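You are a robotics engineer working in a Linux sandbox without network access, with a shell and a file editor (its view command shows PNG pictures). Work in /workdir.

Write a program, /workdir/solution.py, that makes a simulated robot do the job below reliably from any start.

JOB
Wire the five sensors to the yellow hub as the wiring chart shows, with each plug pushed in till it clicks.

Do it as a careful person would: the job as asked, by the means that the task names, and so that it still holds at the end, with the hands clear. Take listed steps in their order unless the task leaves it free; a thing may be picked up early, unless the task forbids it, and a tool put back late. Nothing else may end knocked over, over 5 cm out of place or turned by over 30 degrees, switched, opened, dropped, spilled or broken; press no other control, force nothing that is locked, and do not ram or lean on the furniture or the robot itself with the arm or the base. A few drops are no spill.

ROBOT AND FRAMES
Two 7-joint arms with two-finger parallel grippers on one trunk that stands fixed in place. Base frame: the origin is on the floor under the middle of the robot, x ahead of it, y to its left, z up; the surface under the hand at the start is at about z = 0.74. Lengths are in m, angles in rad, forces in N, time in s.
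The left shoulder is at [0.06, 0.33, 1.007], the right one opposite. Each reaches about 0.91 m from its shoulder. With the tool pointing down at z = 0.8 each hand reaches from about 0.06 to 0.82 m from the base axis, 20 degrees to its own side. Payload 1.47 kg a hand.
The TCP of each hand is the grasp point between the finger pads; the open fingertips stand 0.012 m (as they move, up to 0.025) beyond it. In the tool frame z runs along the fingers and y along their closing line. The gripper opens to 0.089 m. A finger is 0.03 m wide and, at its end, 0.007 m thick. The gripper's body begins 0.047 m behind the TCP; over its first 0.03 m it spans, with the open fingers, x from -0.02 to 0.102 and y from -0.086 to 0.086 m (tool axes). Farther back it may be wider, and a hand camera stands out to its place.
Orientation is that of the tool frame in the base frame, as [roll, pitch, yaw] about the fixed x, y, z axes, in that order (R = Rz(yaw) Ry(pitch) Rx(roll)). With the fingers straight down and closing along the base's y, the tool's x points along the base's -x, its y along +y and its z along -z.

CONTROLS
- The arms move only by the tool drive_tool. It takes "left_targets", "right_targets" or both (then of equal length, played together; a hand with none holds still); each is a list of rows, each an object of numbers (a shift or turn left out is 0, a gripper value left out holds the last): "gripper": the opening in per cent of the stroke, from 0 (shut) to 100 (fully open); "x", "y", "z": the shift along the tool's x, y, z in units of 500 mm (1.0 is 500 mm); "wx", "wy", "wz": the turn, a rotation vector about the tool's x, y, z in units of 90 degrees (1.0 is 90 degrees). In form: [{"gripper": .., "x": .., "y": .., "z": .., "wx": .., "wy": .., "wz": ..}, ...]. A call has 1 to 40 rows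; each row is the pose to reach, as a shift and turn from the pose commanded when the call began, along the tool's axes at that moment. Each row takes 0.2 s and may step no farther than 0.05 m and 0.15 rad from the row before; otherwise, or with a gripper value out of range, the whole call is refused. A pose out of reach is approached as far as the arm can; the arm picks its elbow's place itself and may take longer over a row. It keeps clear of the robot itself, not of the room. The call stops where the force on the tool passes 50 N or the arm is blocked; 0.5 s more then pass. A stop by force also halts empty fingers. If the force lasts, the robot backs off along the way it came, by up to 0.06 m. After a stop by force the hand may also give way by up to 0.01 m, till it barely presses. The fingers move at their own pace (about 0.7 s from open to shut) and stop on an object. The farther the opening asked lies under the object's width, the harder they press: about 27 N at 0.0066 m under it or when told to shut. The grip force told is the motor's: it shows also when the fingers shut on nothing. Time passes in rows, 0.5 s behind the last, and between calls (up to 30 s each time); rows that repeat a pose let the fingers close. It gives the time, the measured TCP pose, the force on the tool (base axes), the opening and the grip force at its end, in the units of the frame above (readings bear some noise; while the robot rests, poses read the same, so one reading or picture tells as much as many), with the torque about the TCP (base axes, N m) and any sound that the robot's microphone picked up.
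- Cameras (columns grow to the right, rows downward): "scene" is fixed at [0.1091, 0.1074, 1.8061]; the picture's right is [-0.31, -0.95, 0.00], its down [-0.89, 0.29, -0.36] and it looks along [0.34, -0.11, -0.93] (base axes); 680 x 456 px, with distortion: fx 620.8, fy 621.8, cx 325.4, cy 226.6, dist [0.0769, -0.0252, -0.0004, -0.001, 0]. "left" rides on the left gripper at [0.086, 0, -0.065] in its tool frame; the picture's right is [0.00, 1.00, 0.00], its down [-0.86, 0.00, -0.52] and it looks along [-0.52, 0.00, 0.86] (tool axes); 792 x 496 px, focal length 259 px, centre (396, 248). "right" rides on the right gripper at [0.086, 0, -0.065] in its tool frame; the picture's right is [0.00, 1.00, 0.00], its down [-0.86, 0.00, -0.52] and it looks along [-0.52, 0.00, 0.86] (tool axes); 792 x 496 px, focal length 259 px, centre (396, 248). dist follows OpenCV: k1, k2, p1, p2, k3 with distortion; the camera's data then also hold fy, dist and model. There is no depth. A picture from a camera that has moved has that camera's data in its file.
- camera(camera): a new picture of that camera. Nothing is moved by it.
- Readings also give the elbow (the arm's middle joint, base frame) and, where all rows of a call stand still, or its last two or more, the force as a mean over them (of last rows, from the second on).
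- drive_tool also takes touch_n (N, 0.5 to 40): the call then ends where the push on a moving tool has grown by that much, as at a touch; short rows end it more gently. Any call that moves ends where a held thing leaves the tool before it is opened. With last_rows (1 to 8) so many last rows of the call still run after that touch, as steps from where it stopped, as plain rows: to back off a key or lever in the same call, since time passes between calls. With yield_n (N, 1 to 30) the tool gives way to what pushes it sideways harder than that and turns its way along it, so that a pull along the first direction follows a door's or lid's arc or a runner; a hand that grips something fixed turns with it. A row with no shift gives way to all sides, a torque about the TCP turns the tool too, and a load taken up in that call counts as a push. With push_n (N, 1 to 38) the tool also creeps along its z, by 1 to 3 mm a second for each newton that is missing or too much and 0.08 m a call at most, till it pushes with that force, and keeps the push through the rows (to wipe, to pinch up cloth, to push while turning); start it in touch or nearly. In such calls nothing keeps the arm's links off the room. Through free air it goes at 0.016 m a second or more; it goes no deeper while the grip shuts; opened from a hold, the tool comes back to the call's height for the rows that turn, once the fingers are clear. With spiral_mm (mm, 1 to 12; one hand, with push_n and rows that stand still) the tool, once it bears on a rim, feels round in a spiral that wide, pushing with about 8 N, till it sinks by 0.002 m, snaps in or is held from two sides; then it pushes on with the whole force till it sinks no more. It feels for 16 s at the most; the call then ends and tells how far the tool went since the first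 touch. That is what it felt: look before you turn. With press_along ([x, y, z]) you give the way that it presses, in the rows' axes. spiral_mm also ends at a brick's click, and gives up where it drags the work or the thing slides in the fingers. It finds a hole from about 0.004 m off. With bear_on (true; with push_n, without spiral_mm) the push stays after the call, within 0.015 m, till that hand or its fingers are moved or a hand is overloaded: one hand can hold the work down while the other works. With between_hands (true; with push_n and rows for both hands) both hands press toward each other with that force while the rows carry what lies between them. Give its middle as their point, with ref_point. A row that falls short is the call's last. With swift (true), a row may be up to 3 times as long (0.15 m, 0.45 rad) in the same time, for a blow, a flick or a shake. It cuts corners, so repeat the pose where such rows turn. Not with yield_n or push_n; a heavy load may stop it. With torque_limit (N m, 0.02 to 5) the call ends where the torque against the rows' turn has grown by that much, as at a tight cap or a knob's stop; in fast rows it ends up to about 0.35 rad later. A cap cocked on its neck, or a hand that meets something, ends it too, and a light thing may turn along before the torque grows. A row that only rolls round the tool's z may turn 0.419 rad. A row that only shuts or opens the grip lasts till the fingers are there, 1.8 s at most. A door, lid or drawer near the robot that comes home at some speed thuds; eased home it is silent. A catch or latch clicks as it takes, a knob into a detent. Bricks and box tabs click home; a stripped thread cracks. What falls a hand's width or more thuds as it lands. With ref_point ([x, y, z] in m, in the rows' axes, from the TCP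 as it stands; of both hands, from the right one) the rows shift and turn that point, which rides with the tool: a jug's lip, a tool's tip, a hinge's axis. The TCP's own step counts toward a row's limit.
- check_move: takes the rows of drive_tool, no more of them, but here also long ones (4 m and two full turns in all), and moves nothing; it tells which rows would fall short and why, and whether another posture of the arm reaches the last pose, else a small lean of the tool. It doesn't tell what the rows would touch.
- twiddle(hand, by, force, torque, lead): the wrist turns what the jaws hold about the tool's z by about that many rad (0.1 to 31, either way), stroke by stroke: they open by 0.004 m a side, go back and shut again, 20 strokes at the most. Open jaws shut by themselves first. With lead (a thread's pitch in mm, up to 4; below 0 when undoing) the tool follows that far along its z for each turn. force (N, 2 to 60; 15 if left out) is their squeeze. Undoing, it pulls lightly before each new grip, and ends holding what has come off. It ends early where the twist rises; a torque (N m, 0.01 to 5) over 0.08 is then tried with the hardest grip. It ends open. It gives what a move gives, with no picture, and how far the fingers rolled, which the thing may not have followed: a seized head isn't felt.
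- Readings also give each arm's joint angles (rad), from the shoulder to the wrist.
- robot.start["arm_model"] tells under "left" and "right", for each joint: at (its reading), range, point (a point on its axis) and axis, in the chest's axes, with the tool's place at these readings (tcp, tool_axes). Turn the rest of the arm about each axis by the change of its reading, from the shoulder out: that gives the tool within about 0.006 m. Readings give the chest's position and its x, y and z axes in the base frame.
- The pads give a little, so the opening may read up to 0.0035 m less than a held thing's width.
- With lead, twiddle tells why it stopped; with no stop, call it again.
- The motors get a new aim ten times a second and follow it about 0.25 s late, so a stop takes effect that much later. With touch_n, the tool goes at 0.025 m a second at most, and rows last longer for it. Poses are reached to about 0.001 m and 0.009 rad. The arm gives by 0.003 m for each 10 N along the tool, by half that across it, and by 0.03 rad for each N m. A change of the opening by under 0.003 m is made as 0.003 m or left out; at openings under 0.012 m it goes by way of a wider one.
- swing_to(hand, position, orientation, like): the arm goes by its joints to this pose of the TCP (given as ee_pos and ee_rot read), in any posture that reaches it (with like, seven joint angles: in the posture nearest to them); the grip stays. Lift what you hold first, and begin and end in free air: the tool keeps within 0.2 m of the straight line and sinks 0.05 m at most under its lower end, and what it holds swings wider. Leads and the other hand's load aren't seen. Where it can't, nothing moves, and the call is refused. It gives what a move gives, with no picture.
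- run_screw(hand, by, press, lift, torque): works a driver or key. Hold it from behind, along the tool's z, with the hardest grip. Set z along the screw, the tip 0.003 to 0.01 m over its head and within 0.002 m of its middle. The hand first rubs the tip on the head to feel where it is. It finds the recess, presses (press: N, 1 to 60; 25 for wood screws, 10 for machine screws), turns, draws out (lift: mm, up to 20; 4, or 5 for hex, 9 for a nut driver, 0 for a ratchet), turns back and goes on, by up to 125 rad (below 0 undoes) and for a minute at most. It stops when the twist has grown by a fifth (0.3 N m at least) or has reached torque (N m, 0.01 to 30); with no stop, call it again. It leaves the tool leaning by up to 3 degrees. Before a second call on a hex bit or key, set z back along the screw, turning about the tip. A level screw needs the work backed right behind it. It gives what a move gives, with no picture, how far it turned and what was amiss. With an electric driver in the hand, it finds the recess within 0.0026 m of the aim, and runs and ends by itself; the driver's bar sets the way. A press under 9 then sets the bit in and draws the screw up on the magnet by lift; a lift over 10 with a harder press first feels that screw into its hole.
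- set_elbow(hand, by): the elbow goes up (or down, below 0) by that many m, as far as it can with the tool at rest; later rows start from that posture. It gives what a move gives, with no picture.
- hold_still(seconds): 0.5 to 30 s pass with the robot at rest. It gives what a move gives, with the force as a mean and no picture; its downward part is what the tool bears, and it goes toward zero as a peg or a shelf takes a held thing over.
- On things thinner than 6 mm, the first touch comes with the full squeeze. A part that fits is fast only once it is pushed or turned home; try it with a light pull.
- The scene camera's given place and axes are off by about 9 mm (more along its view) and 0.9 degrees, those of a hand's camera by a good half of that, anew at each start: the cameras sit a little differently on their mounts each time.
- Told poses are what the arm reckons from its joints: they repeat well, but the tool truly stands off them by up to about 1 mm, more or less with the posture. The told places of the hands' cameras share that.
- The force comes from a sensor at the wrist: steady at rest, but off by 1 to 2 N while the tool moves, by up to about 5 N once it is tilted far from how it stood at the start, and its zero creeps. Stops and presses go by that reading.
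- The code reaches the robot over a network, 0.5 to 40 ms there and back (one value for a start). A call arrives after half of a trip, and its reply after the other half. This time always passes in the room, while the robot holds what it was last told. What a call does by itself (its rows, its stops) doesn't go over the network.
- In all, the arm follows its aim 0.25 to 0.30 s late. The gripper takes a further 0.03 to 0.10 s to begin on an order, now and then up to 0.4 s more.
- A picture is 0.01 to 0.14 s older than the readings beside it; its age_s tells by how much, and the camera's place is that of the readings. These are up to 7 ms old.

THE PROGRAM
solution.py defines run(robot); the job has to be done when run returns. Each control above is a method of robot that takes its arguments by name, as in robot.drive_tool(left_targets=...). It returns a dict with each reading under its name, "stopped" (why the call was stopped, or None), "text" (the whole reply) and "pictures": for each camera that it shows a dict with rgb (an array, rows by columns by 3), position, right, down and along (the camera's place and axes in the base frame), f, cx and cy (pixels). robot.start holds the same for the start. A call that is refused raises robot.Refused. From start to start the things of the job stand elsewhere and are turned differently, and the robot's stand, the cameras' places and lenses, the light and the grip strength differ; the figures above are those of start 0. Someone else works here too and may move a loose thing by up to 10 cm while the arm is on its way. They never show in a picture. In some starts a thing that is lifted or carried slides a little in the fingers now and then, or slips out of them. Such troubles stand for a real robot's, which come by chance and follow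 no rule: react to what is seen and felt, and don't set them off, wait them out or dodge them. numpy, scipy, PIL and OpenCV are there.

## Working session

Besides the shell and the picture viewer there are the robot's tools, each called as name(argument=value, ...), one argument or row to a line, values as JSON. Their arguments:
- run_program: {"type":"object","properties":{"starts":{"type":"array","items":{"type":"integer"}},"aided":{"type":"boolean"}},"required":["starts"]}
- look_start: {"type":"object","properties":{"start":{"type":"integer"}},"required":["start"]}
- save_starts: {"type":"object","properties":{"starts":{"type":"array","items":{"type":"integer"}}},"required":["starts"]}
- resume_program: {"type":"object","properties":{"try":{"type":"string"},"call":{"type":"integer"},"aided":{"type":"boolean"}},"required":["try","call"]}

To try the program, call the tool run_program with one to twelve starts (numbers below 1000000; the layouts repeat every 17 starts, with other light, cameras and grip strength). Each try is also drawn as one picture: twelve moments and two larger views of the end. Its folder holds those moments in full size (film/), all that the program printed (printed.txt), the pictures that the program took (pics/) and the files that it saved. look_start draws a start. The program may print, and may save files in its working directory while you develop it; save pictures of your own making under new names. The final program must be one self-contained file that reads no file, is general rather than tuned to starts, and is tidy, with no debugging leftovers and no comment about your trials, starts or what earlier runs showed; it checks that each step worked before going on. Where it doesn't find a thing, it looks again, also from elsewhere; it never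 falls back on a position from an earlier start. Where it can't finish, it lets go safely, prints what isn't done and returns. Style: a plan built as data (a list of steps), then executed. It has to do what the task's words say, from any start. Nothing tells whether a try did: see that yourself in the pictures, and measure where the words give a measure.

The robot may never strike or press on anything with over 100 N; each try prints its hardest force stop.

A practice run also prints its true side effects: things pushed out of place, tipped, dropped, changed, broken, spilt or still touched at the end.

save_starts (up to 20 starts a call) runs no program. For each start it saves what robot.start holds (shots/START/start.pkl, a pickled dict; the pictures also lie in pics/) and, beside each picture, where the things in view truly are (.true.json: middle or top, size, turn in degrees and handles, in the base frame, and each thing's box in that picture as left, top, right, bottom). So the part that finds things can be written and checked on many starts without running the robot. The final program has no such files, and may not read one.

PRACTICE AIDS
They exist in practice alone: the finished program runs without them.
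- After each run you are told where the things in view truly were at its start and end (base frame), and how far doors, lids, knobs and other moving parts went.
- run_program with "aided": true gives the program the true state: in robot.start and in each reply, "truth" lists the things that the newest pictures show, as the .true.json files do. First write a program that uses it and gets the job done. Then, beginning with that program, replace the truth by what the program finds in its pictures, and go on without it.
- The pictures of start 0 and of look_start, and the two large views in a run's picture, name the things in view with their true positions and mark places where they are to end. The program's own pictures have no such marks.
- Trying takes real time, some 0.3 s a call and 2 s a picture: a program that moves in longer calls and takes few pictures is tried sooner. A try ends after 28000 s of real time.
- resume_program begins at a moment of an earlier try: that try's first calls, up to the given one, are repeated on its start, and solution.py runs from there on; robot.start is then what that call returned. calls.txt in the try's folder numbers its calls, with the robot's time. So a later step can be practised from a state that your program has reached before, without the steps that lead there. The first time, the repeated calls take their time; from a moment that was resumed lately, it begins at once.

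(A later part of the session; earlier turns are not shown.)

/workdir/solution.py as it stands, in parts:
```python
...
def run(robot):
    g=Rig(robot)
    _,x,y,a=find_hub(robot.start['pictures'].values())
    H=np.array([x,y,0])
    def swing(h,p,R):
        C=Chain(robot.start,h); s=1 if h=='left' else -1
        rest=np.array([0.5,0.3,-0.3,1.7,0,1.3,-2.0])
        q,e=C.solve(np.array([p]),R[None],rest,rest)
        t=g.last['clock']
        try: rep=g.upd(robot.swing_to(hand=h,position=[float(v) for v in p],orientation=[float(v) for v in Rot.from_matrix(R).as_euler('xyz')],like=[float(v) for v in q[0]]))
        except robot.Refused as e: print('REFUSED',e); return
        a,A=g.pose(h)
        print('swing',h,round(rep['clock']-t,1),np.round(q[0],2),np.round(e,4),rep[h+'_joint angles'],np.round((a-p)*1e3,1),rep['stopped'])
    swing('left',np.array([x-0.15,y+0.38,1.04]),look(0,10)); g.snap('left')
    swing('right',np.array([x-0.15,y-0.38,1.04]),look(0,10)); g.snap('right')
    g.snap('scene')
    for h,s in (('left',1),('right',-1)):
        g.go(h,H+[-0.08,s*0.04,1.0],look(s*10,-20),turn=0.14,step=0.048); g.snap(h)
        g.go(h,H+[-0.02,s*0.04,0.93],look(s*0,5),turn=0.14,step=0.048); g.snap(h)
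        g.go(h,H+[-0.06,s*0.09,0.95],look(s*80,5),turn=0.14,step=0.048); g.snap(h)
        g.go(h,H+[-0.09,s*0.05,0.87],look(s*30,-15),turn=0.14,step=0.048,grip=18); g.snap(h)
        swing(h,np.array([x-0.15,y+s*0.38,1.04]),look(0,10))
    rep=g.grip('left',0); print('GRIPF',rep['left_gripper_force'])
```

run_program(
  starts=[2,5,7,10,13,14],
)

```text
start 2: the program ran to its end; ended at 28 s after 24 calls; force stops 0; side effects: none; picture: runs/008_start2/film.png
truly, at the start (base frame, m): yellow lead middle [0.636, 0.255, 0.743]; yellow plug middle [0.5, 0.268, 0.747], turned -85.0 degrees; yellow plug middle [0.504, 0.222, 0.747], turned -85.0 degrees; orange lead middle [0.534, 0.201, 0.744]; orange plug middle [0.406, 0.24, 0.747], turned -68.0 degrees; orange plug middle [0.423, 0.198, 0.747], turned -68.0 degrees; green lead middle [0.531, 0.091, 0.743]; green plug middle [0.401, 0.131, 0.747], turned -97.0 degrees; green plug middle [0.395, 0.086, 0.747], turned -97.0 degrees; purple lead middle [0.623, -0.458, 0.743]; purple plug middle [0.508, -0.385, 0.747], turned -112.0 degrees; purple plug middle [0.49, -0.427, 0.747], turned -112.0 degrees; blue lead middle [0.642, -0.567, 0.743]; blue plug middle [0.522, -0.501, 0.747], turned -109.0 degrees; blue plug middle [0.507, -0.544, 0.747], turned -109.0 degrees; wiring chart middle [0.835, -0.219, 0.873], turned -74.0 degrees
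truly, at the end (base frame, m): yellow lead middle [0.636, 0.255, 0.743]; yellow plug middle [0.5, 0.268, 0.747], turned -85.0 degrees; yellow plug middle [0.504, 0.222, 0.747], turned -85.0 degrees; orange lead middle [0.534, 0.201, 0.744]; orange plug middle [0.406, 0.24, 0.747], turned -68.0 degrees; orange plug middle [0.423, 0.198, 0.747], turned -68.0 degrees; green lead middle [0.531, 0.091, 0.743]; green plug middle [0.401, 0.131, 0.747], turned -97.0 degrees; green plug middle [0.395, 0.086, 0.747], turned -97.0 degrees; purple lead middle [0.623, -0.458, 0.743]; purple plug middle [0.508, -0.385, 0.747], turned -112.0 degrees; purple plug middle [0.49, -0.427, 0.747], turned -112.0 degrees; blue lead middle [0.642, -0.567, 0.743]; blue plug middle [0.522, -0.501, 0.747], turned -109.0 degrees; blue plug middle [0.507, -0.544, 0.747], turned -109.0 degrees
swing left 1.5 [ 0.6  -0.23 -0.31  2.04 -0.02  1.49 -2.84] [0.] [0.593, -0.23, -0.309, 2.037, -0.016, 1.494, -2.843] [-0.3  0.6 -0.3] None
swing right 2.1 [ 1.08 -0.54 -1.24  1.89 -0.52  1.63 -2.97] [0.0529] [1.203, -0.728, -1.229, 1.868, -0.661, 1.737, -3.056] [0.6 0.7 0. ] None
go left t=5.8 wall=12.3 err=[0.6 0.2 1.1] rot=[-0.001 -0.     0.002] F=[0.1, 0.5, 0.4] w=0.0888 stop=None q=[0.878, 0.347, 0.03, 1.562, -0.358, 1.087, -1.918] pics=[] snd=None
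go left t=7.3 wall=15.9 err=[ 0.3 -0.4 -1. ] rot=[ 0.002 -0.     0.   ] F=[-0.4, 0.0, -0.4] w=0.0888 stop=None q=[0.648, 0.813, 0.133, 0.958, -0.04, 1.44, -2.393] pics=[] snd=None
go left t=10.1 wall=20.7 err=[-0.   0.1  0.3] rot=[-0.001  0.004  0.002] F=[-0.2, -0.1, -0.2] w=0.0888 stop=None q=[0.771, 0.405, -0.099, 1.569, 0.131, 1.131, -1.115] pics=[] snd=None
go left t=12.1 wall=25.6 err=[0.2 0.5 0.3] rot=[ 0.001 -0.003 -0.005] F=[0.6, 0.4, -0.4] w=0.0156 stop=None q=[0.944, 0.503, -0.073, 1.672, -0.281, 0.941, -1.58] pics=[] snd=None
swing left 2.2 [ 0.6  -0.23 -0.31  2.04 -0.02  1.49 -2.84] [0.] [0.593, -0.23, -0.309, 2.035, -0.014, 1.494, -2.838] [-0.1  0.4 -0.2] None
go right t=17.2 wall=33.7 err=[-1.6 -1.6  0.2] rot=[-0.     0.001  0.002] F=[-0.1, 0.3, 0.1] w=0.0888 stop=None q=[1.349, -0.471, -0.852, 2.314, -0.7, 0.974, -2.11] pics=[] snd=None
go right t=19.7 wall=38.4 err=[-0.2  1.  -0.4] rot=[-0.002 -0.002  0.001] F=[0.0, 0.0, 0.0] w=0.0888 stop=None q=[2.416, -0.464, -1.984, 1.843, -0.417, 1.216, -2.567] pics=[] snd=None
go right t=22.3 wall=42.9 err=[ 0.7 -0.6  0.7] rot=[-0.004  0.003 -0.003] F=[-0.3, 0.2, 0.0] w=0.0888 stop=None q=[2.087, 0.058, -1.95, 2.114, 0.157, 1.061, -1.681] pics=[] snd=None
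go right t=24.4 wall=47.5 err=[-0.6  0.8  0.2] rot=[0.007 0.    0.004] F=[0.0, 0.1, 0.2] w=0.0156 stop=None q=[2.313, 0.168, -1.946, 2.477, -0.079, 0.559, -2.183] pics=[] snd=None
swing right 2.3 [ 1.08 -0.54 -1.24  1.89 -0.52  1.63 -2.97] [0.0529] [1.199, -0.731, -1.225, 1.868, -0.663, 1.74, -3.061] [-0.3 -0.4  0.9] None
grip left t=27.7 F=[-0.2, 0.0, 0.1] w=0.0 gf=22.5 stop=None
GRIPF 22.5

start 5: the program ran to its end; ended at 25 s after 24 calls; force stops 0; side effects: none; picture: runs/008_start5/film.png
truly, at the start (base frame, m): yellow lead middle [0.599, 0.348, 0.744]; yellow plug middle [0.471, 0.393, 0.747], turned -100.0 degrees; yellow plug middle [0.464, 0.361, 0.747], turned -103.0 degrees; orange lead middle [0.613, 0.293, 0.744]; orange plug middle [0.479, 0.287, 0.747], turned -78.0 degrees; orange plug middle [0.483, 0.248, 0.747], turned -80.0 degrees; green lead middle [0.555, 0.209, 0.743]; green plug middle [0.418, 0.234, 0.747], turned -83.0 degrees; green plug middle [0.424, 0.189, 0.747], turned -82.0 degrees; purple lead middle [0.57, -0.278, 0.744]; purple plug middle [0.433, -0.29, 0.747], turned -77.0 degrees; purple plug middle [0.444, -0.322, 0.747], turned -78.0 degrees; blue lead middle [0.577, -0.33, 0.744]; blue plug middle [0.46, -0.391, 0.747], turned -52.0 degrees; blue plug middle [0.472, -0.418, 0.747], turned -55.0 degrees
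truly, at the end (base frame, m): yellow lead middle [0.599, 0.348, 0.744]; yellow plug middle [0.471, 0.393, 0.747], turned -100.0 degrees; yellow plug middle [0.464, 0.361, 0.747], turned -103.0 degrees; orange lead middle [0.613, 0.293, 0.744]; orange plug middle [0.479, 0.287, 0.747], turned -78.0 degrees; orange plug middle [0.483, 0.248, 0.747], turned -80.0 degrees; green lead middle [0.555, 0.209, 0.743]; green plug middle [0.418, 0.234, 0.747], turned -83.0 degrees; green plug middle [0.424, 0.189, 0.747], turned -82.0 degrees; purple lead middle [0.57, -0.278, 0.744]; purple plug middle [0.433, -0.29, 0.747], turned -77.0 degrees; purple plug middle [0.444, -0.322, 0.747], turned -78.0 degrees; blue lead middle [0.577, -0.33, 0.744]; blue plug middle [0.46, -0.391, 0.747], turned -52.0 degrees; blue plug middle [0.472, -0.418, 0.747], turned -55.0 degrees
swing left 1.4 [ 0.6  -0.28 -0.53  2.05 -0.12  1.51 -2.97] [0.0102] [0.62, -0.279, -0.548, 2.047, -0.124, 1.511, -3.023] [0.3 0.4 0.4] None
swing right 1.7 [ 0.84 -0.35 -0.92  2.   -0.28  1.54 -2.97] [0.0337] [0.984, -0.431, -1.012, 1.998, -0.356, 1.567, -3.061] [ 0.3 -0.6 -0.4] None
go left t=5.3 wall=11.2 err=[ 1.2  0.2 -0.3] rot=[0.003 0.003 0.006] F=[0.3, -0.3, 0.0] w=0.0888 stop=None q=[0.84, 0.106, -0.089, 1.894, -0.332, 0.958, -2.042] pics=[] snd=None
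go left t=6.7 wall=14.6 err=[-0.4 -0.3 -0.2] rot=[-0.006 -0.002 -0.006] F=[-0.3, -0.4, 0.5] w=0.0888 stop=None q=[0.639, 0.534, -0.08, 1.408, 0.094, 1.272, -2.609] pics=[] snd=None
go left t=9.4 wall=19.4 err=[-0.2 -0.4 -0.7] rot=[ 0.001 -0.002  0.004] F=[0.0, 0.1, -0.1] w=0.0888 stop=None q=[0.754, 0.229, -0.241, 1.824, 0.152, 1.07, -1.29] pics=[] snd=None
go left t=11.4 wall=24.3 err=[-0.2  0.7  0.5] rot=[ 0.003 -0.002  0.002] F=[-0.3, -0.4, -0.4] w=0.0164 stop=None q=[0.927, 0.29, -0.204, 2.005, -0.274, 0.791, -1.695] pics=[] snd=None
swing left 2.3 [ 0.6  -0.28 -0.53  2.05 -0.12  1.51 -2.97] [0.0102] [0.639, -0.286, -0.56, 2.051, -0.133, 1.508, -3.011] [-0.1  0.5 -0.2] None
go right t=15.8 wall=31.3 err=[ 0.6 -0.4  0.1] rot=[-0.002  0.006 -0.004] F=[0.6, -0.4, 0.0] w=0.0888 stop=None q=[1.166, -0.112, -0.553, 2.131, -0.391, 0.895, -2.14] pics=[] snd=None
go right t=17.2 wall=34.9 err=[0.9 1.1 1. ] rot=[ 0.004 -0.006  0.006] F=[0.5, -0.2, 0.3] w=0.0888 stop=None q=[0.913, 0.417, -0.569, 1.653, 0.269, 1.218, -2.876] pics=[] snd=None
go right t=20.0 wall=39.0 err=[-1.6 -0.2 -0.5] rot=[-0.001 -0.001 -0.006] F=[0.5, -0.3, 0.2] w=0.0888 stop=None q=[1.124, 0.115, -0.787, 1.998, 0.192, 1.054, -1.492] pics=[] snd=None
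go right t=21.9 wall=42.6 err=[ 0.4 -0.2 -0.7] rot=[-0.003  0.002  0.002] F=[0.4, 0.1, -0.5] w=0.0156 stop=None q=[1.297, 0.152, -0.735, 2.251, -0.213, 0.67, -1.887] pics=[] snd=None
swing right 2.3 [ 0.84 -0.35 -0.92  2.   -0.28  1.54 -2.97] [0.0337] [0.983, -0.438, -1.007, 2.004, -0.361, 1.566, -3.054] [-0.3 -0.3 -0.2] None
grip left t=25.1 F=[-0.3, 0.3, 0.0] w=0.0 gf=20.3 stop=None
GRIPF 20.3

start 7: the program ran to its end; ended at 29 s after 24 calls; force stops 0; side effects: none; picture: runs/008_start7/film.png
truly, at the start (base frame, m): yellow lead middle [0.54, 0.361, 0.748]; yellow plug middle [0.451, 0.461, 0.747], turned -129.0 degrees; yellow plug middle [0.422, 0.425, 0.747], turned -129.0 degrees; orange lead middle [0.65, 0.409, 0.743]; orange plug middle [0.517, 0.378, 0.747], turned -67.0 degrees; orange plug middle [0.535, 0.336, 0.747], turned -67.0 degrees; green lead middle [0.586, 0.299, 0.743]; green plug middle [0.45, 0.292, 0.747], turned -77.0 degrees; green plug middle [0.46, 0.248, 0.747], turned -77.0 degrees; purple lead middle [0.608, -0.221, 0.743]; purple plug middle [0.472, -0.216, 0.747], turned -83.0 degrees; purple plug middle [0.478, -0.261, 0.747], turned -83.0 degrees; blue lead middle [0.553, -0.382, 0.743]; blue plug middle [0.431, -0.322, 0.747], turned -107.0 degrees; blue plug middle [0.418, -0.366, 0.747], turned -107.0 degrees
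truly, at the end (base frame, m): yellow lead middle [0.54, 0.361, 0.748]; yellow plug middle [0.451, 0.461, 0.747], turned -129.0 degrees; yellow plug middle [0.422, 0.425, 0.747], turned -129.0 degrees; orange lead middle [0.65, 0.409, 0.743]; orange plug middle [0.517, 0.378, 0.747], turned -67.0 degrees; orange plug middle [0.535, 0.336, 0.747], turned -67.0 degrees; green lead middle [0.586, 0.299, 0.743]; green plug middle [0.45, 0.292, 0.747], turned -77.0 degrees; green plug middle [0.46, 0.248, 0.747], turned -77.0 degrees; purple lead middle [0.608, -0.221, 0.743]; purple plug middle [0.472, -0.216, 0.747], turned -83.0 degrees; purple plug middle [0.478, -0.261, 0.747], turned -83.0 degrees; blue lead middle [0.553, -0.382, 0.743]; blue plug middle [0.431, -0.322, 0.747], turned -107.0 degrees; blue plug middle [0.418, -0.366, 0.747], turned -107.0 degrees
swing left 1.6 [ 0.72 -0.3  -0.75  2.02 -0.2   1.52 -2.97] [0.027] [0.846, -0.339, -0.848, 2.019, -0.241, 1.531, -3.063] [-0.3  0.3  0.1] None
swing right 1.7 [ 0.68 -0.29 -0.68  2.03 -0.17  1.52 -2.97] [0.0225] [0.764, -0.309, -0.752, 2.026, -0.199, 1.522, -3.056] [-0.2 -0.3  0.2] None
go left t=5.6 wall=13.7 err=[0.3 0.5 0. ] rot=[0.002 0.006 0.008] F=[0.0, -0.4, 0.0] w=0.0888 stop=None q=[0.998, -0.007, -0.339, 2.033, -0.33, 0.909, -2.122] pics=[] snd=None
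go left t=7.2 wall=17.5 err=[ 0.7 -0.   0.1] rot=[-0.004 -0.005 -0.008] F=[0.0, 0.0, 0.0] w=0.0888 stop=None q=[0.792, 0.463, -0.37, 1.548, 0.213, 1.239, -2.777] pics=[] snd=None
go left t=10.0 wall=22.6 err=[-0.9 -0.2 -0.1] rot=[0.003 0.003 0.008] F=[-0.4, -0.2, -0.2] w=0.0888 stop=None q=[0.988, 0.178, -0.588, 1.913, 0.208, 1.073, -1.429] pics=[] snd=None
go left t=12.8 wall=28.9 err=[1.7 0.8 0.5] rot=[-0.001 -0.002 -0.005] F=[-0.2, -0.2, -0.2] w=0.0155 stop=None q=[1.087, 0.209, -0.464, 2.147, -0.225, 0.71, -1.822] pics=[] snd=None
swing left 3.0 [ 0.72 -0.3  -0.75  2.02 -0.2   1.52 -2.97] [0.027] [0.867, -0.335, -0.866, 2.012, -0.243, 1.536, -3.056] [ 1.  -0.4 -0.5] None
go right t=18.8 wall=38.6 err=[ 0.8 -0.9  0.1] rot=[ 0.001 -0.003  0.002] F=[0.3, -0.2, -0.7] w=0.0888 stop=None q=[0.941, 0.021, -0.258, 2.005, -0.328, 0.906, -2.108] pics=[] snd=None
go right t=21.0 wall=42.7 err=[-1.3  0.7  0.5] rot=[ 0.004  0.002 -0.002] F=[0.0, -0.3, -0.2] w=0.0888 stop=None q=[0.74, 0.48, -0.281, 1.506, 0.183, 1.253, -2.717] pics=[] snd=None
go right t=23.8 wall=48.9 err=[-0.1 -0.   0. ] rot=[-0.001  0.002 -0.   ] F=[-0.1, 0.1, 0.4] w=0.0888 stop=None q=[0.866, 0.188, -0.435, 1.885, 0.187, 1.072, -1.395] pics=[] snd=None
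go right t=25.8 wall=53.2 err=[-0.1  0.1 -0.7] rot=[-0.005  0.003  0.003] F=[0.6, -0.4, -0.7] w=0.0163 stop=None q=[1.045, 0.237, -0.393, 2.103, -0.23, 0.738, -1.789] pics=[] snd=None
swing right 2.3 [ 0.68 -0.29 -0.68  2.03 -0.17  1.52 -2.97] [0.0225] [0.777, -0.312, -0.759, 2.026, -0.204, 1.524, -3.053] [-0.7  0.1  0.5] None
grip left t=29.0 F=[-0.3, -0.1, 0.1] w=0.0 gf=22.3 stop=None
GRIPF 22.3

start 10: the program ran to its end; ended at 29 s after 24 calls; force stops 0; side effects: none; picture: runs/008_start10/film.png
truly, at the start (base frame, m): yellow lead middle [0.626, 0.312, 0.744]; yellow plug middle [0.484, 0.314, 0.747], turned -86.0 degrees; yellow plug middle [0.503, 0.269, 0.747], turned -84.0 degrees; orange lead middle [0.687, 0.267, 0.744]; orange plug middle [0.582, 0.189, 0.747], turned -40.0 degrees; orange plug middle [0.601, 0.158, 0.747], turned -47.0 degrees; green lead middle [0.592, 0.146, 0.743]; green plug middle [0.456, 0.138, 0.747], turned -77.0 degrees; green plug middle [0.466, 0.094, 0.747], turned -77.0 degrees; purple lead middle [0.68, -0.474, 0.743]; purple plug middle [0.567, -0.397, 0.747], turned -114.0 degrees; purple plug middle [0.549, -0.436, 0.748], turned -111.0 degrees; blue lead middle [0.583, -0.485, 0.744]; blue plug middle [0.438, -0.498, 0.747], turned -75.0 degrees; blue plug middle [0.47, -0.544, 0.747], turned -80.0 degrees; wiring chart middle [0.878, -0.073, 0.873], turned -73.0 degrees
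truly, at the end (base frame, m): yellow lead middle [0.626, 0.312, 0.744]; yellow plug middle [0.484, 0.314, 0.747], turned -86.0 degrees; yellow plug middle [0.503, 0.269, 0.747], turned -84.0 degrees; orange lead middle [0.687, 0.267, 0.744]; orange plug middle [0.582, 0.189, 0.747], turned -40.0 degrees; orange plug middle [0.601, 0.158, 0.747], turned -47.0 degrees; green lead middle [0.592, 0.146, 0.743]; green plug middle [0.456, 0.138, 0.747], turned -77.0 degrees; green plug middle [0.466, 0.094, 0.747], turned -77.0 degrees; purple lead middle [0.68, -0.474, 0.743]; purple plug middle [0.567, -0.397, 0.747], turned -114.0 degrees; purple plug middle [0.549, -0.436, 0.748], turned -111.0 degrees; blue lead middle [0.583, -0.485, 0.744]; blue plug middle [0.438, -0.498, 0.747], turned -75.0 degrees; blue plug middle [0.47, -0.544, 0.747], turned -80.0 degrees
swing left 1.6 [ 0.52 -0.04 -0.3   1.85  0.03  1.5  -2.93] [0.] [0.504, -0.04, -0.288, 1.85, 0.024, 1.501, -2.927] [ 0.2  0.6 -0.4] None
swing right 2.2 [-0.03  0.07 -0.4   1.73 -0.05  1.5  -2.97] [0.1173] [1.503, -0.764, -1.396, 1.676, -0.726, 1.785, -3.009] [0.2 1.  0.7] None
go left t=6.7 wall=14.5 err=[1.2 1.  1.7] rot=[-0.007 -0.001  0.002] F=[0.1, -0.1, -0.2] w=0.0887 stop=None q=[0.881, 0.468, -0.077, 1.393, -0.284, 1.1, -2.04] pics=[] snd=None
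go left t=9.0 wall=18.9 err=[-9.6 -0.6  7.8] rot=[ 0.006 -0.05   0.022] F=[0.3, 0.6, 0.2] w=0.0887 stop=None q=[0.667, 1.066, 0.049, 0.487, -0.023, 1.62, -2.428] pics=[] snd=None
go left t=12.3 wall=25.8 err=[ 0.9 -0.   0.1] rot=[ 0.003  0.001 -0.004] F=[0.0, 0.1, -0.2] w=0.0887 stop=None q=[0.745, 0.574, -0.166, 1.314, 0.178, 1.23, -1.199] pics=[] snd=None
go left t=14.4 wall=30.5 err=[-0.5 -1.   0.4] rot=[-0.001 -0.001  0.005] F=[0.1, 0.0, -0.2] w=0.0157 stop=None q=[0.89, 0.621, -0.099, 1.489, -0.237, 0.984, -1.677] pics=[] snd=None
swing left 2.2 [ 0.52 -0.04 -0.3   1.85  0.03  1.5  -2.93] [0.] [0.501, -0.04, -0.283, 1.848, 0.03, 1.501, -2.923] [ 0.2 -0.3  0.3] None
go right t=19.5 wall=39.9 err=[-0.6 -2.6 -2.1] rot=[-0.004  0.006  0.   ] F=[-0.2, -0.2, -0.3] w=0.0887 stop=None q=[1.78, -0.473, -1.269, 2.128, -0.805, 1.016, -2.094] pics=[] snd=None
go right t=20.9 wall=44.2 err=[0.1 1.4 0.5] rot=[ 0.002 -0.002  0.005] F=[-0.6, 1.2, 0.4] w=0.0887 stop=None q=[2.522, -0.78, -1.911, 1.557, -0.693, 1.408, -2.463] pics=[] snd=None
go right t=24.4 wall=50.0 err=[-0.5  0.5 -0.1] rot=[-0.005 -0.002 -0.003] F=[-0.2, -0.1, 0.1] w=0.0887 stop=None q=[2.208, -0.379, -1.923, 1.895, -0.304, 1.119, -1.351] pics=[] snd=None
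go right t=26.3 wall=53.7 err=[-0.5 -0.4  0.1] rot=[ 0.003  0.003 -0.002] F=[0.3, -0.7, -0.3] w=0.0157 stop=None q=[2.262, -0.332, -1.888, 2.232, -0.766, 0.775, -1.733] pics=[] snd=None
swing right 2.2 [-0.03  0.07 -0.4   1.73 -0.05  1.5  -2.97] [0.1173] [1.501, -0.759, -1.4, 1.676, -0.724, 1.78, -3.009] [0.2 0.2 0.1] None
grip left t=29.4 F=[0.2, 0.1, -0.4] w=0.0 gf=22.5 stop=None
GRIPF 22.5

start 13: the program ran to its end; ended at 30 s after 24 calls; force stops 0; side effects: none; picture: runs/008_start13/film.png
truly, at the start (base frame, m): yellow lead middle [0.631, 0.338, 0.743]; yellow plug middle [0.507, 0.394, 0.747], turned -105.0 degrees; yellow plug middle [0.495, 0.349, 0.747], turned -105.0 degrees; orange lead middle [0.584, 0.215, 0.744]; orange plug middle [0.464, 0.278, 0.747], turned -104.0 degrees; orange plug middle [0.449, 0.234, 0.747], turned -105.0 degrees; green lead middle [0.647, 0.189, 0.744]; green plug middle [0.513, 0.168, 0.748], turned -73.0 degrees; green plug middle [0.525, 0.125, 0.747], turned -72.0 degrees; purple lead middle [0.599, -0.308, 0.743]; purple plug middle [0.461, -0.319, 0.747], turned -66.0 degrees; purple plug middle [0.479, -0.361, 0.747], turned -66.0 degrees; blue lead middle [0.629, -0.441, 0.743]; blue plug middle [0.493, -0.454, 0.747], turned -75.0 degrees; blue plug middle [0.505, -0.498, 0.747], turned -75.0 degrees
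truly, at the end (base frame, m): yellow lead middle [0.631, 0.338, 0.743]; yellow plug middle [0.507, 0.394, 0.747], turned -105.0 degrees; yellow plug middle [0.495, 0.349, 0.747], turned -105.0 degrees; orange lead middle [0.584, 0.215, 0.744]; orange plug middle [0.464, 0.278, 0.747], turned -104.0 degrees; orange plug middle [0.449, 0.234, 0.747], turned -105.0 degrees; green lead middle [0.647, 0.189, 0.744]; green plug middle [0.513, 0.168, 0.748], turned -73.0 degrees; green plug middle [0.525, 0.125, 0.747], turned -72.0 degrees; purple lead middle [0.599, -0.308, 0.743]; purple plug middle [0.461, -0.319, 0.747], turned -66.0 degrees; purple plug middle [0.479, -0.361, 0.747], turned -66.0 degrees; blue lead middle [0.629, -0.441, 0.743]; blue plug middle [0.493, -0.454, 0.747], turned -75.0 degrees; blue plug middle [0.505, -0.498, 0.747], turned -75.0 degrees
swing left 1.7 [ 0.54 -0.24 -0.4   2.03 -0.06  1.5  -2.97] [0.] [0.534, -0.237, -0.393, 2.033, -0.065, 1.499, -2.971] [0.3 0.6 0.2] None
swing right 2.3 [ 0.95 -0.37 -1.08  1.95 -0.34  1.55 -2.97] [0.047] [1.22, -0.644, -1.176, 1.93, -0.56, 1.677, -2.967] [ 0.1  1.7 -0.4] None
go left t=7.0 wall=13.5 err=[-0.1  0.8  1.5] rot=[-0.006  0.001  0.002] F=[0.1, 1.3, -0.1] w=0.0888 stop=None q=[0.792, 0.197, 0.012, 1.772, -0.342, 0.995, -1.998] pics=[] snd=None
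go left t=9.2 wall=17.4 err=[-0.5 -1.3  0.4] rot=[ 0.006 -0.    -0.002] F=[-0.2, -0.6, 0.0] w=0.0888 stop=None q=[0.581, 0.651, 0.08, 1.218, 0.0, 1.347, -2.498] pics=[] snd=None
go left t=12.6 wall=25.1 err=[ 0.2  0.1 -1.2] rot=[ 0.    -0.001 -0.002] F=[-0.1, 0.3, -0.5] w=0.0888 stop=None q=[0.707, 0.309, -0.134, 1.712, 0.138, 1.094, -1.23] pics=[] snd=None
go left t=14.6 wall=29.1 err=[-0.4 -0.8  0.7] rot=[-0.003  0.003 -0.   ] F=[0.0, 0.6, 0.5] w=0.0164 stop=None q=[0.873, 0.379, -0.094, 1.866, -0.286, 0.85, -1.648] pics=[] snd=None
swing left 2.3 [ 0.54 -0.24 -0.4   2.03 -0.06  1.5  -2.97] [0.] [0.539, -0.237, -0.398, 2.033, -0.065, 1.499, -2.971] [ 0.1  0.2 -0.2] None
go right t=19.9 wall=37.8 err=[-1.2 -2.1  0.2] rot=[0.004 0.001 0.003] F=[-0.1, 0.0, -0.1] w=0.0888 stop=None q=[1.424, -0.258, -0.853, 2.199, -0.541, 0.915, -2.114] pics=[] snd=None
go right t=22.1 wall=42.5 err=[ 0.3 -0.3  0.6] rot=[ 0.004 -0.003 -0.001] F=[0.0, 0.0, 0.0] w=0.0888 stop=None q=[1.143, 0.485, -0.939, 1.703, 0.433, 1.251, -3.054] pics=[] snd=None
go right t=24.7 wall=47.6 err=[-1.1  0.7  0.1] rot=[-0.003 -0.001 -0.   ] F=[0.0, 0.2, -0.1] w=0.0888 stop=None q=[1.618, 0.335, -1.45, 2.009, 0.463, 1.136, -1.778] pics=[] snd=None
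go right t=26.8 wall=52.0 err=[ 0.4 -0.8  0.2] rot=[-0.004  0.007  0.003] F=[0.1, -0.4, 0.2] w=0.0156 stop=None q=[1.873, 0.346, -1.4, 2.318, 0.195, 0.639, -2.267] pics=[] snd=None
swing right 2.0 [ 0.95 -0.37 -1.08  1.95 -0.34  1.55 -2.97] [0.047] [1.21, -0.644, -1.171, 1.93, -0.559, 1.672, -2.972] [-0.4 -0.6  0.6] None
grip left t=29.7 F=[-0.1, -0.7, 0.0] w=0.0 gf=20.1 stop=None
GRIPF 20.1

start 14: the program ran to its end; ended at 30 s after 24 calls; force stops 0; side effects: none; picture: runs/008_start14/film.png
truly, at the start (base frame, m): yellow lead middle [0.755, 0.241, 0.743]; yellow plug middle [0.636, 0.309, 0.747], turned -112.0 degrees; yellow plug middle [0.621, 0.266, 0.747], turned -110.0 degrees; orange lead middle [0.793, 0.125, 0.746]; orange plug middle [0.697, 0.221, 0.748], turned -124.0 degrees; orange plug middle [0.668, 0.181, 0.747], turned -122.0 degrees; green lead middle [0.715, 0.136, 0.743]; green plug middle [0.579, 0.117, 0.747], turned -73.0 degrees; green plug middle [0.594, 0.075, 0.747], turned -74.0 degrees; purple lead middle [0.67, -0.416, 0.743]; purple plug middle [0.538, -0.384, 0.747], turned -94.0 degrees; purple plug middle [0.535, -0.43, 0.747], turned -94.0 degrees; blue lead middle [0.706, -0.483, 0.743]; blue plug middle [0.57, -0.478, 0.747], turned -82.0 degrees; blue plug middle [0.576, -0.523, 0.747], turned -82.0 degrees
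truly, at the end (base frame, m): yellow lead middle [0.755, 0.241, 0.743]; yellow plug middle [0.636, 0.309, 0.747], turned -112.0 degrees; yellow plug middle [0.621, 0.266, 0.747], turned -110.0 degrees; orange lead middle [0.793, 0.125, 0.746]; orange plug middle [0.697, 0.221, 0.748], turned -124.0 degrees; orange plug middle [0.668, 0.181, 0.747], turned -122.0 degrees; green lead middle [0.715, 0.136, 0.743]; green plug middle [0.579, 0.117, 0.747], turned -73.0 degrees; green plug middle [0.594, 0.075, 0.747], turned -74.0 degrees; purple lead middle [0.67, -0.416, 0.743]; purple plug middle [0.538, -0.384, 0.747], turned -94.0 degrees; purple plug middle [0.535, -0.43, 0.747], turned -94.0 degrees; blue lead middle [0.706, -0.483, 0.743]; blue plug middle [0.57, -0.478, 0.747], turned -82.0 degrees; blue plug middle [0.576, -0.523, 0.747], turned -82.0 degrees
swing left 2.9 [ 0.16  0.43 -0.05  1.23  0.04  1.65 -2.97] [0.0128] [0.124, 0.426, -0.005, 1.241, 0.024, 1.646, -3.021] [-0.6 -1.   0.3] None
swing right 3.5 [-0.57  0.56  0.47  1.09 -0.27  1.72 -2.97] [0.0679] [-0.908, 0.831, 1.265, 1.047, -0.778, 1.888, -3.06] [-0.4 -0.2  0.2] None
go left t=9.4 wall=18.3 err=[0.2 1.9 0.3] rot=[ 0.001  0.003 -0.003] F=[0.1, -0.5, -0.1] w=0.0889 stop=None q=[0.653, 0.902, 0.024, 0.693, -0.284, 1.319, -2.265] pics=[] snd=None
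go left t=11.2 wall=22.2 err=[-56.1   0.4  63.6] rot=[ 0.039 -0.402  0.155] F=[-0.5, 0.1, -0.1] w=0.0889 stop=None q=[0.651, 1.051, 0.028, 0.438, -0.26, 1.442, -2.316] pics=[] snd=None
go left t=12.0 wall=25.5 err=[-16.1 -46.4  42.4] rot=[ 0.294 -0.295 -1.178] F=[-0.6, -0.1, -0.1] w=0.0889 stop=None q=[0.642, 1.025, 0.031, 0.485, -0.253, 1.428, -2.274] pics=[] snd=None
go left t=14.0 wall=30.0 err=[0.4 0.3 0.8] rot=[-0.001 -0.001 -0.002] F=[-0.2, 0.2, -0.3] w=0.0156 stop=None q=[0.653, 0.99, 0.002, 0.864, -0.26, 1.196, -1.881] pics=[] snd=None
swing left 2.1 [ 0.16  0.43 -0.05  1.23  0.04  1.65 -2.97] [0.0128] [0.112, 0.431, 0.007, 1.23, 0.021, 1.653, -3.026] [-0.3 -0.   1. ] None
go right t=18.6 wall=37.5 err=[ 0.8 -0.1  0.5] rot=[ 0.001 -0.    -0.003] F=[0.0, -0.1, 0.0] w=0.0889 stop=None q=[-0.586, 0.691, 1.258, 1.56, -0.962, 1.176, -2.145] pics=[] snd=None
go right t=20.9 wall=43.4 err=[-7.4 -1.  10. ] rot=[-0.004 -0.054 -0.022] F=[0.1, -0.2, 0.0] w=0.0889 stop=None q=[0.056, 1.176, 0.998, 0.429, -0.892, 1.744, -2.7] pics=[] snd=None
go right t=24.3 wall=49.4 err=[-0.4  1.3 -1.4] rot=[ 0.002 -0.003  0.001] F=[0.1, -0.2, 0.3] w=0.0889 stop=None q=[-0.422, 0.909, 1.073, 1.147, -0.688, 1.449, -1.244] pics=[] snd=None
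go right t=26.3 wall=53.8 err=[-0.3 -0.5  0.7] rot=[-0.001  0.001  0.004] F=[-0.1, -0.1, 0.3] w=0.0156 stop=None q=[-0.496, 0.838, 1.1, 1.632, -1.077, 1.133, -1.714] pics=[] snd=None
swing right 2.3 [-0.57  0.56  0.47  1.09 -0.27  1.72 -2.97] [0.0679] [-0.902, 0.819, 1.243, 1.049, -0.759, 1.878, -3.067] [ 0.2 -0.2  0.2] None
grip left t=30.4 F=[0.1, 0.0, -0.1] w=0.0 gf=21.4 stop=None
GRIPF 21.4
```

```bash
cd /workdir; ls runs; cut -c1-190 runs/*_start14/printed.txt | head -14; grep -h GRIPF runs/*/printed.txt
```

```text
002_start1
003_start0
004_start0
005_start0
006_start0
007_start0
008_start10
008_start13
008_start14
008_start2
008_start5
008_start7
swing left 2.9 [ 0.16  0.43 -0.05  1.23  0.04  1.65 -2.97] [0.0128] [0.124, 0.426, -0.005, 1.241, 0.024, 1.646, -3.021] [-0.6 -1.   0.3] None
swing right 3.5 [-0.57  0.56  0.47  1.09 -0.27  1.72 -2.97] [0.0679] [-0.908, 0.831, 1.265, 1.047, -0.778, 1.888, -3.06] [-0.4 -0.2  0.2] None
go left t=9.4 wall=18.3 err=[0.2 1.9 0.3] rot=[ 0.001  0.003 -0.003] F=[0.1, -0.5, -0.1] w=0.0889 stop=None q=[0.653, 0.902, 0.024, 0.693, -0.284, 1.319, -2.265] pics=[] snd=None
go left t=11.2 wall=22.2 err=[-56.1   0.4  63.6] rot=[ 0.039 -0.402  0.155] F=[-0.5, 0.1, -0.1] w=0.0889 stop=None q=[0.651, 1.051, 0.028, 0.438, -0.26, 1.442, -2.316] pics=[] snd=None
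go left t=12.0 wall=25.5 err=[-16.1 -46.4  42.4] rot=[ 0.294 -0.295 -1.178] F=[-0.6, -0.1, -0.1] w=0.0889 stop=None q=[0.642, 1.025, 0.031, 0.485, -0.253, 1.428, -2.274] pics=[] snd=None
go left t=14.0 wall=30.0 err=[0.4 0.3 0.8] rot=[-0.001 -0.001 -0.002] F=[-0.2, 0.2, -0.3] w=0.0156 stop=None q=[0.653, 0.99, 0.002, 0.864, -0.26, 1.196, -1.881] pics=[] snd=None
swing left 2.1 [ 0.16  0.43 -0.05  1.23  0.04  1.65 -2.97] [0.0128] [0.112, 0.431, 0.007, 1.23, 0.021, 1.653, -3.026] [-0.3 -0.   1. ] None
go right t=18.6 wall=37.5 err=[ 0.8 -0.1  0.5] rot=[ 0.001 -0.    -0.003] F=[0.0, -0.1, 0.0] w=0.0889 stop=None q=[-0.586, 0.691, 1.258, 1.56, -0.962, 1.176, -2.145] pics=[] snd=None
go right t=20.9 wall=43.4 err=[-7.4 -1.  10. ] rot=[-0.004 -0.054 -0.022] F=[0.1, -0.2, 0.0] w=0.0889 stop=None q=[0.056, 1.176, 0.998, 0.429, -0.892, 1.744, -2.7] pics=[] snd=None
go right t=24.3 wall=49.4 err=[-0.4  1.3 -1.4] rot=[ 0.002 -0.003  0.001] F=[0.1, -0.2, 0.3] w=0.0889 stop=None q=[-0.422, 0.909, 1.073, 1.147, -0.688, 1.449, -1.244] pics=[] snd=None
go right t=26.3 wall=53.8 err=[-0.3 -0.5  0.7] rot=[-0.001  0.001  0.004] F=[-0.1, -0.1, 0.3] w=0.0156 stop=None q=[-0.496, 0.838, 1.1, 1.632, -1.077, 1.133, -1.714] pics=[] snd=None
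swing right 2.3 [-0.57  0.56  0.47  1.09 -0.27  1.72 -2.97] [0.0679] [-0.902, 0.819, 1.243, 1.049, -0.759, 1.878, -3.067] [ 0.2 -0.2  0.2] None
grip left t=30.4 F=[0.1, 0.0, -0.1] w=0.0 gf=21.4 stop=None
GRIPF 21.4
GRIPF 22.5
GRIPF 20.1
GRIPF 21.4
GRIPF 22.5
GRIPF 20.3
GRIPF 22.3
```

```bash
cd /workdir
cat >> solution.py <<'EOF'
_log=open('log.txt','w')
def print(*a): _log.write(' '.join(map(str,a))+'\n'); _log.flush()
EOF
sed -i 's/H+\[-0.02,s\*0.04,0.93\],look(s\*0,5)/H+[-0.06,s*0.04,0.93],look(s*10,0)/' solution.py
```

```text
(no output)
```

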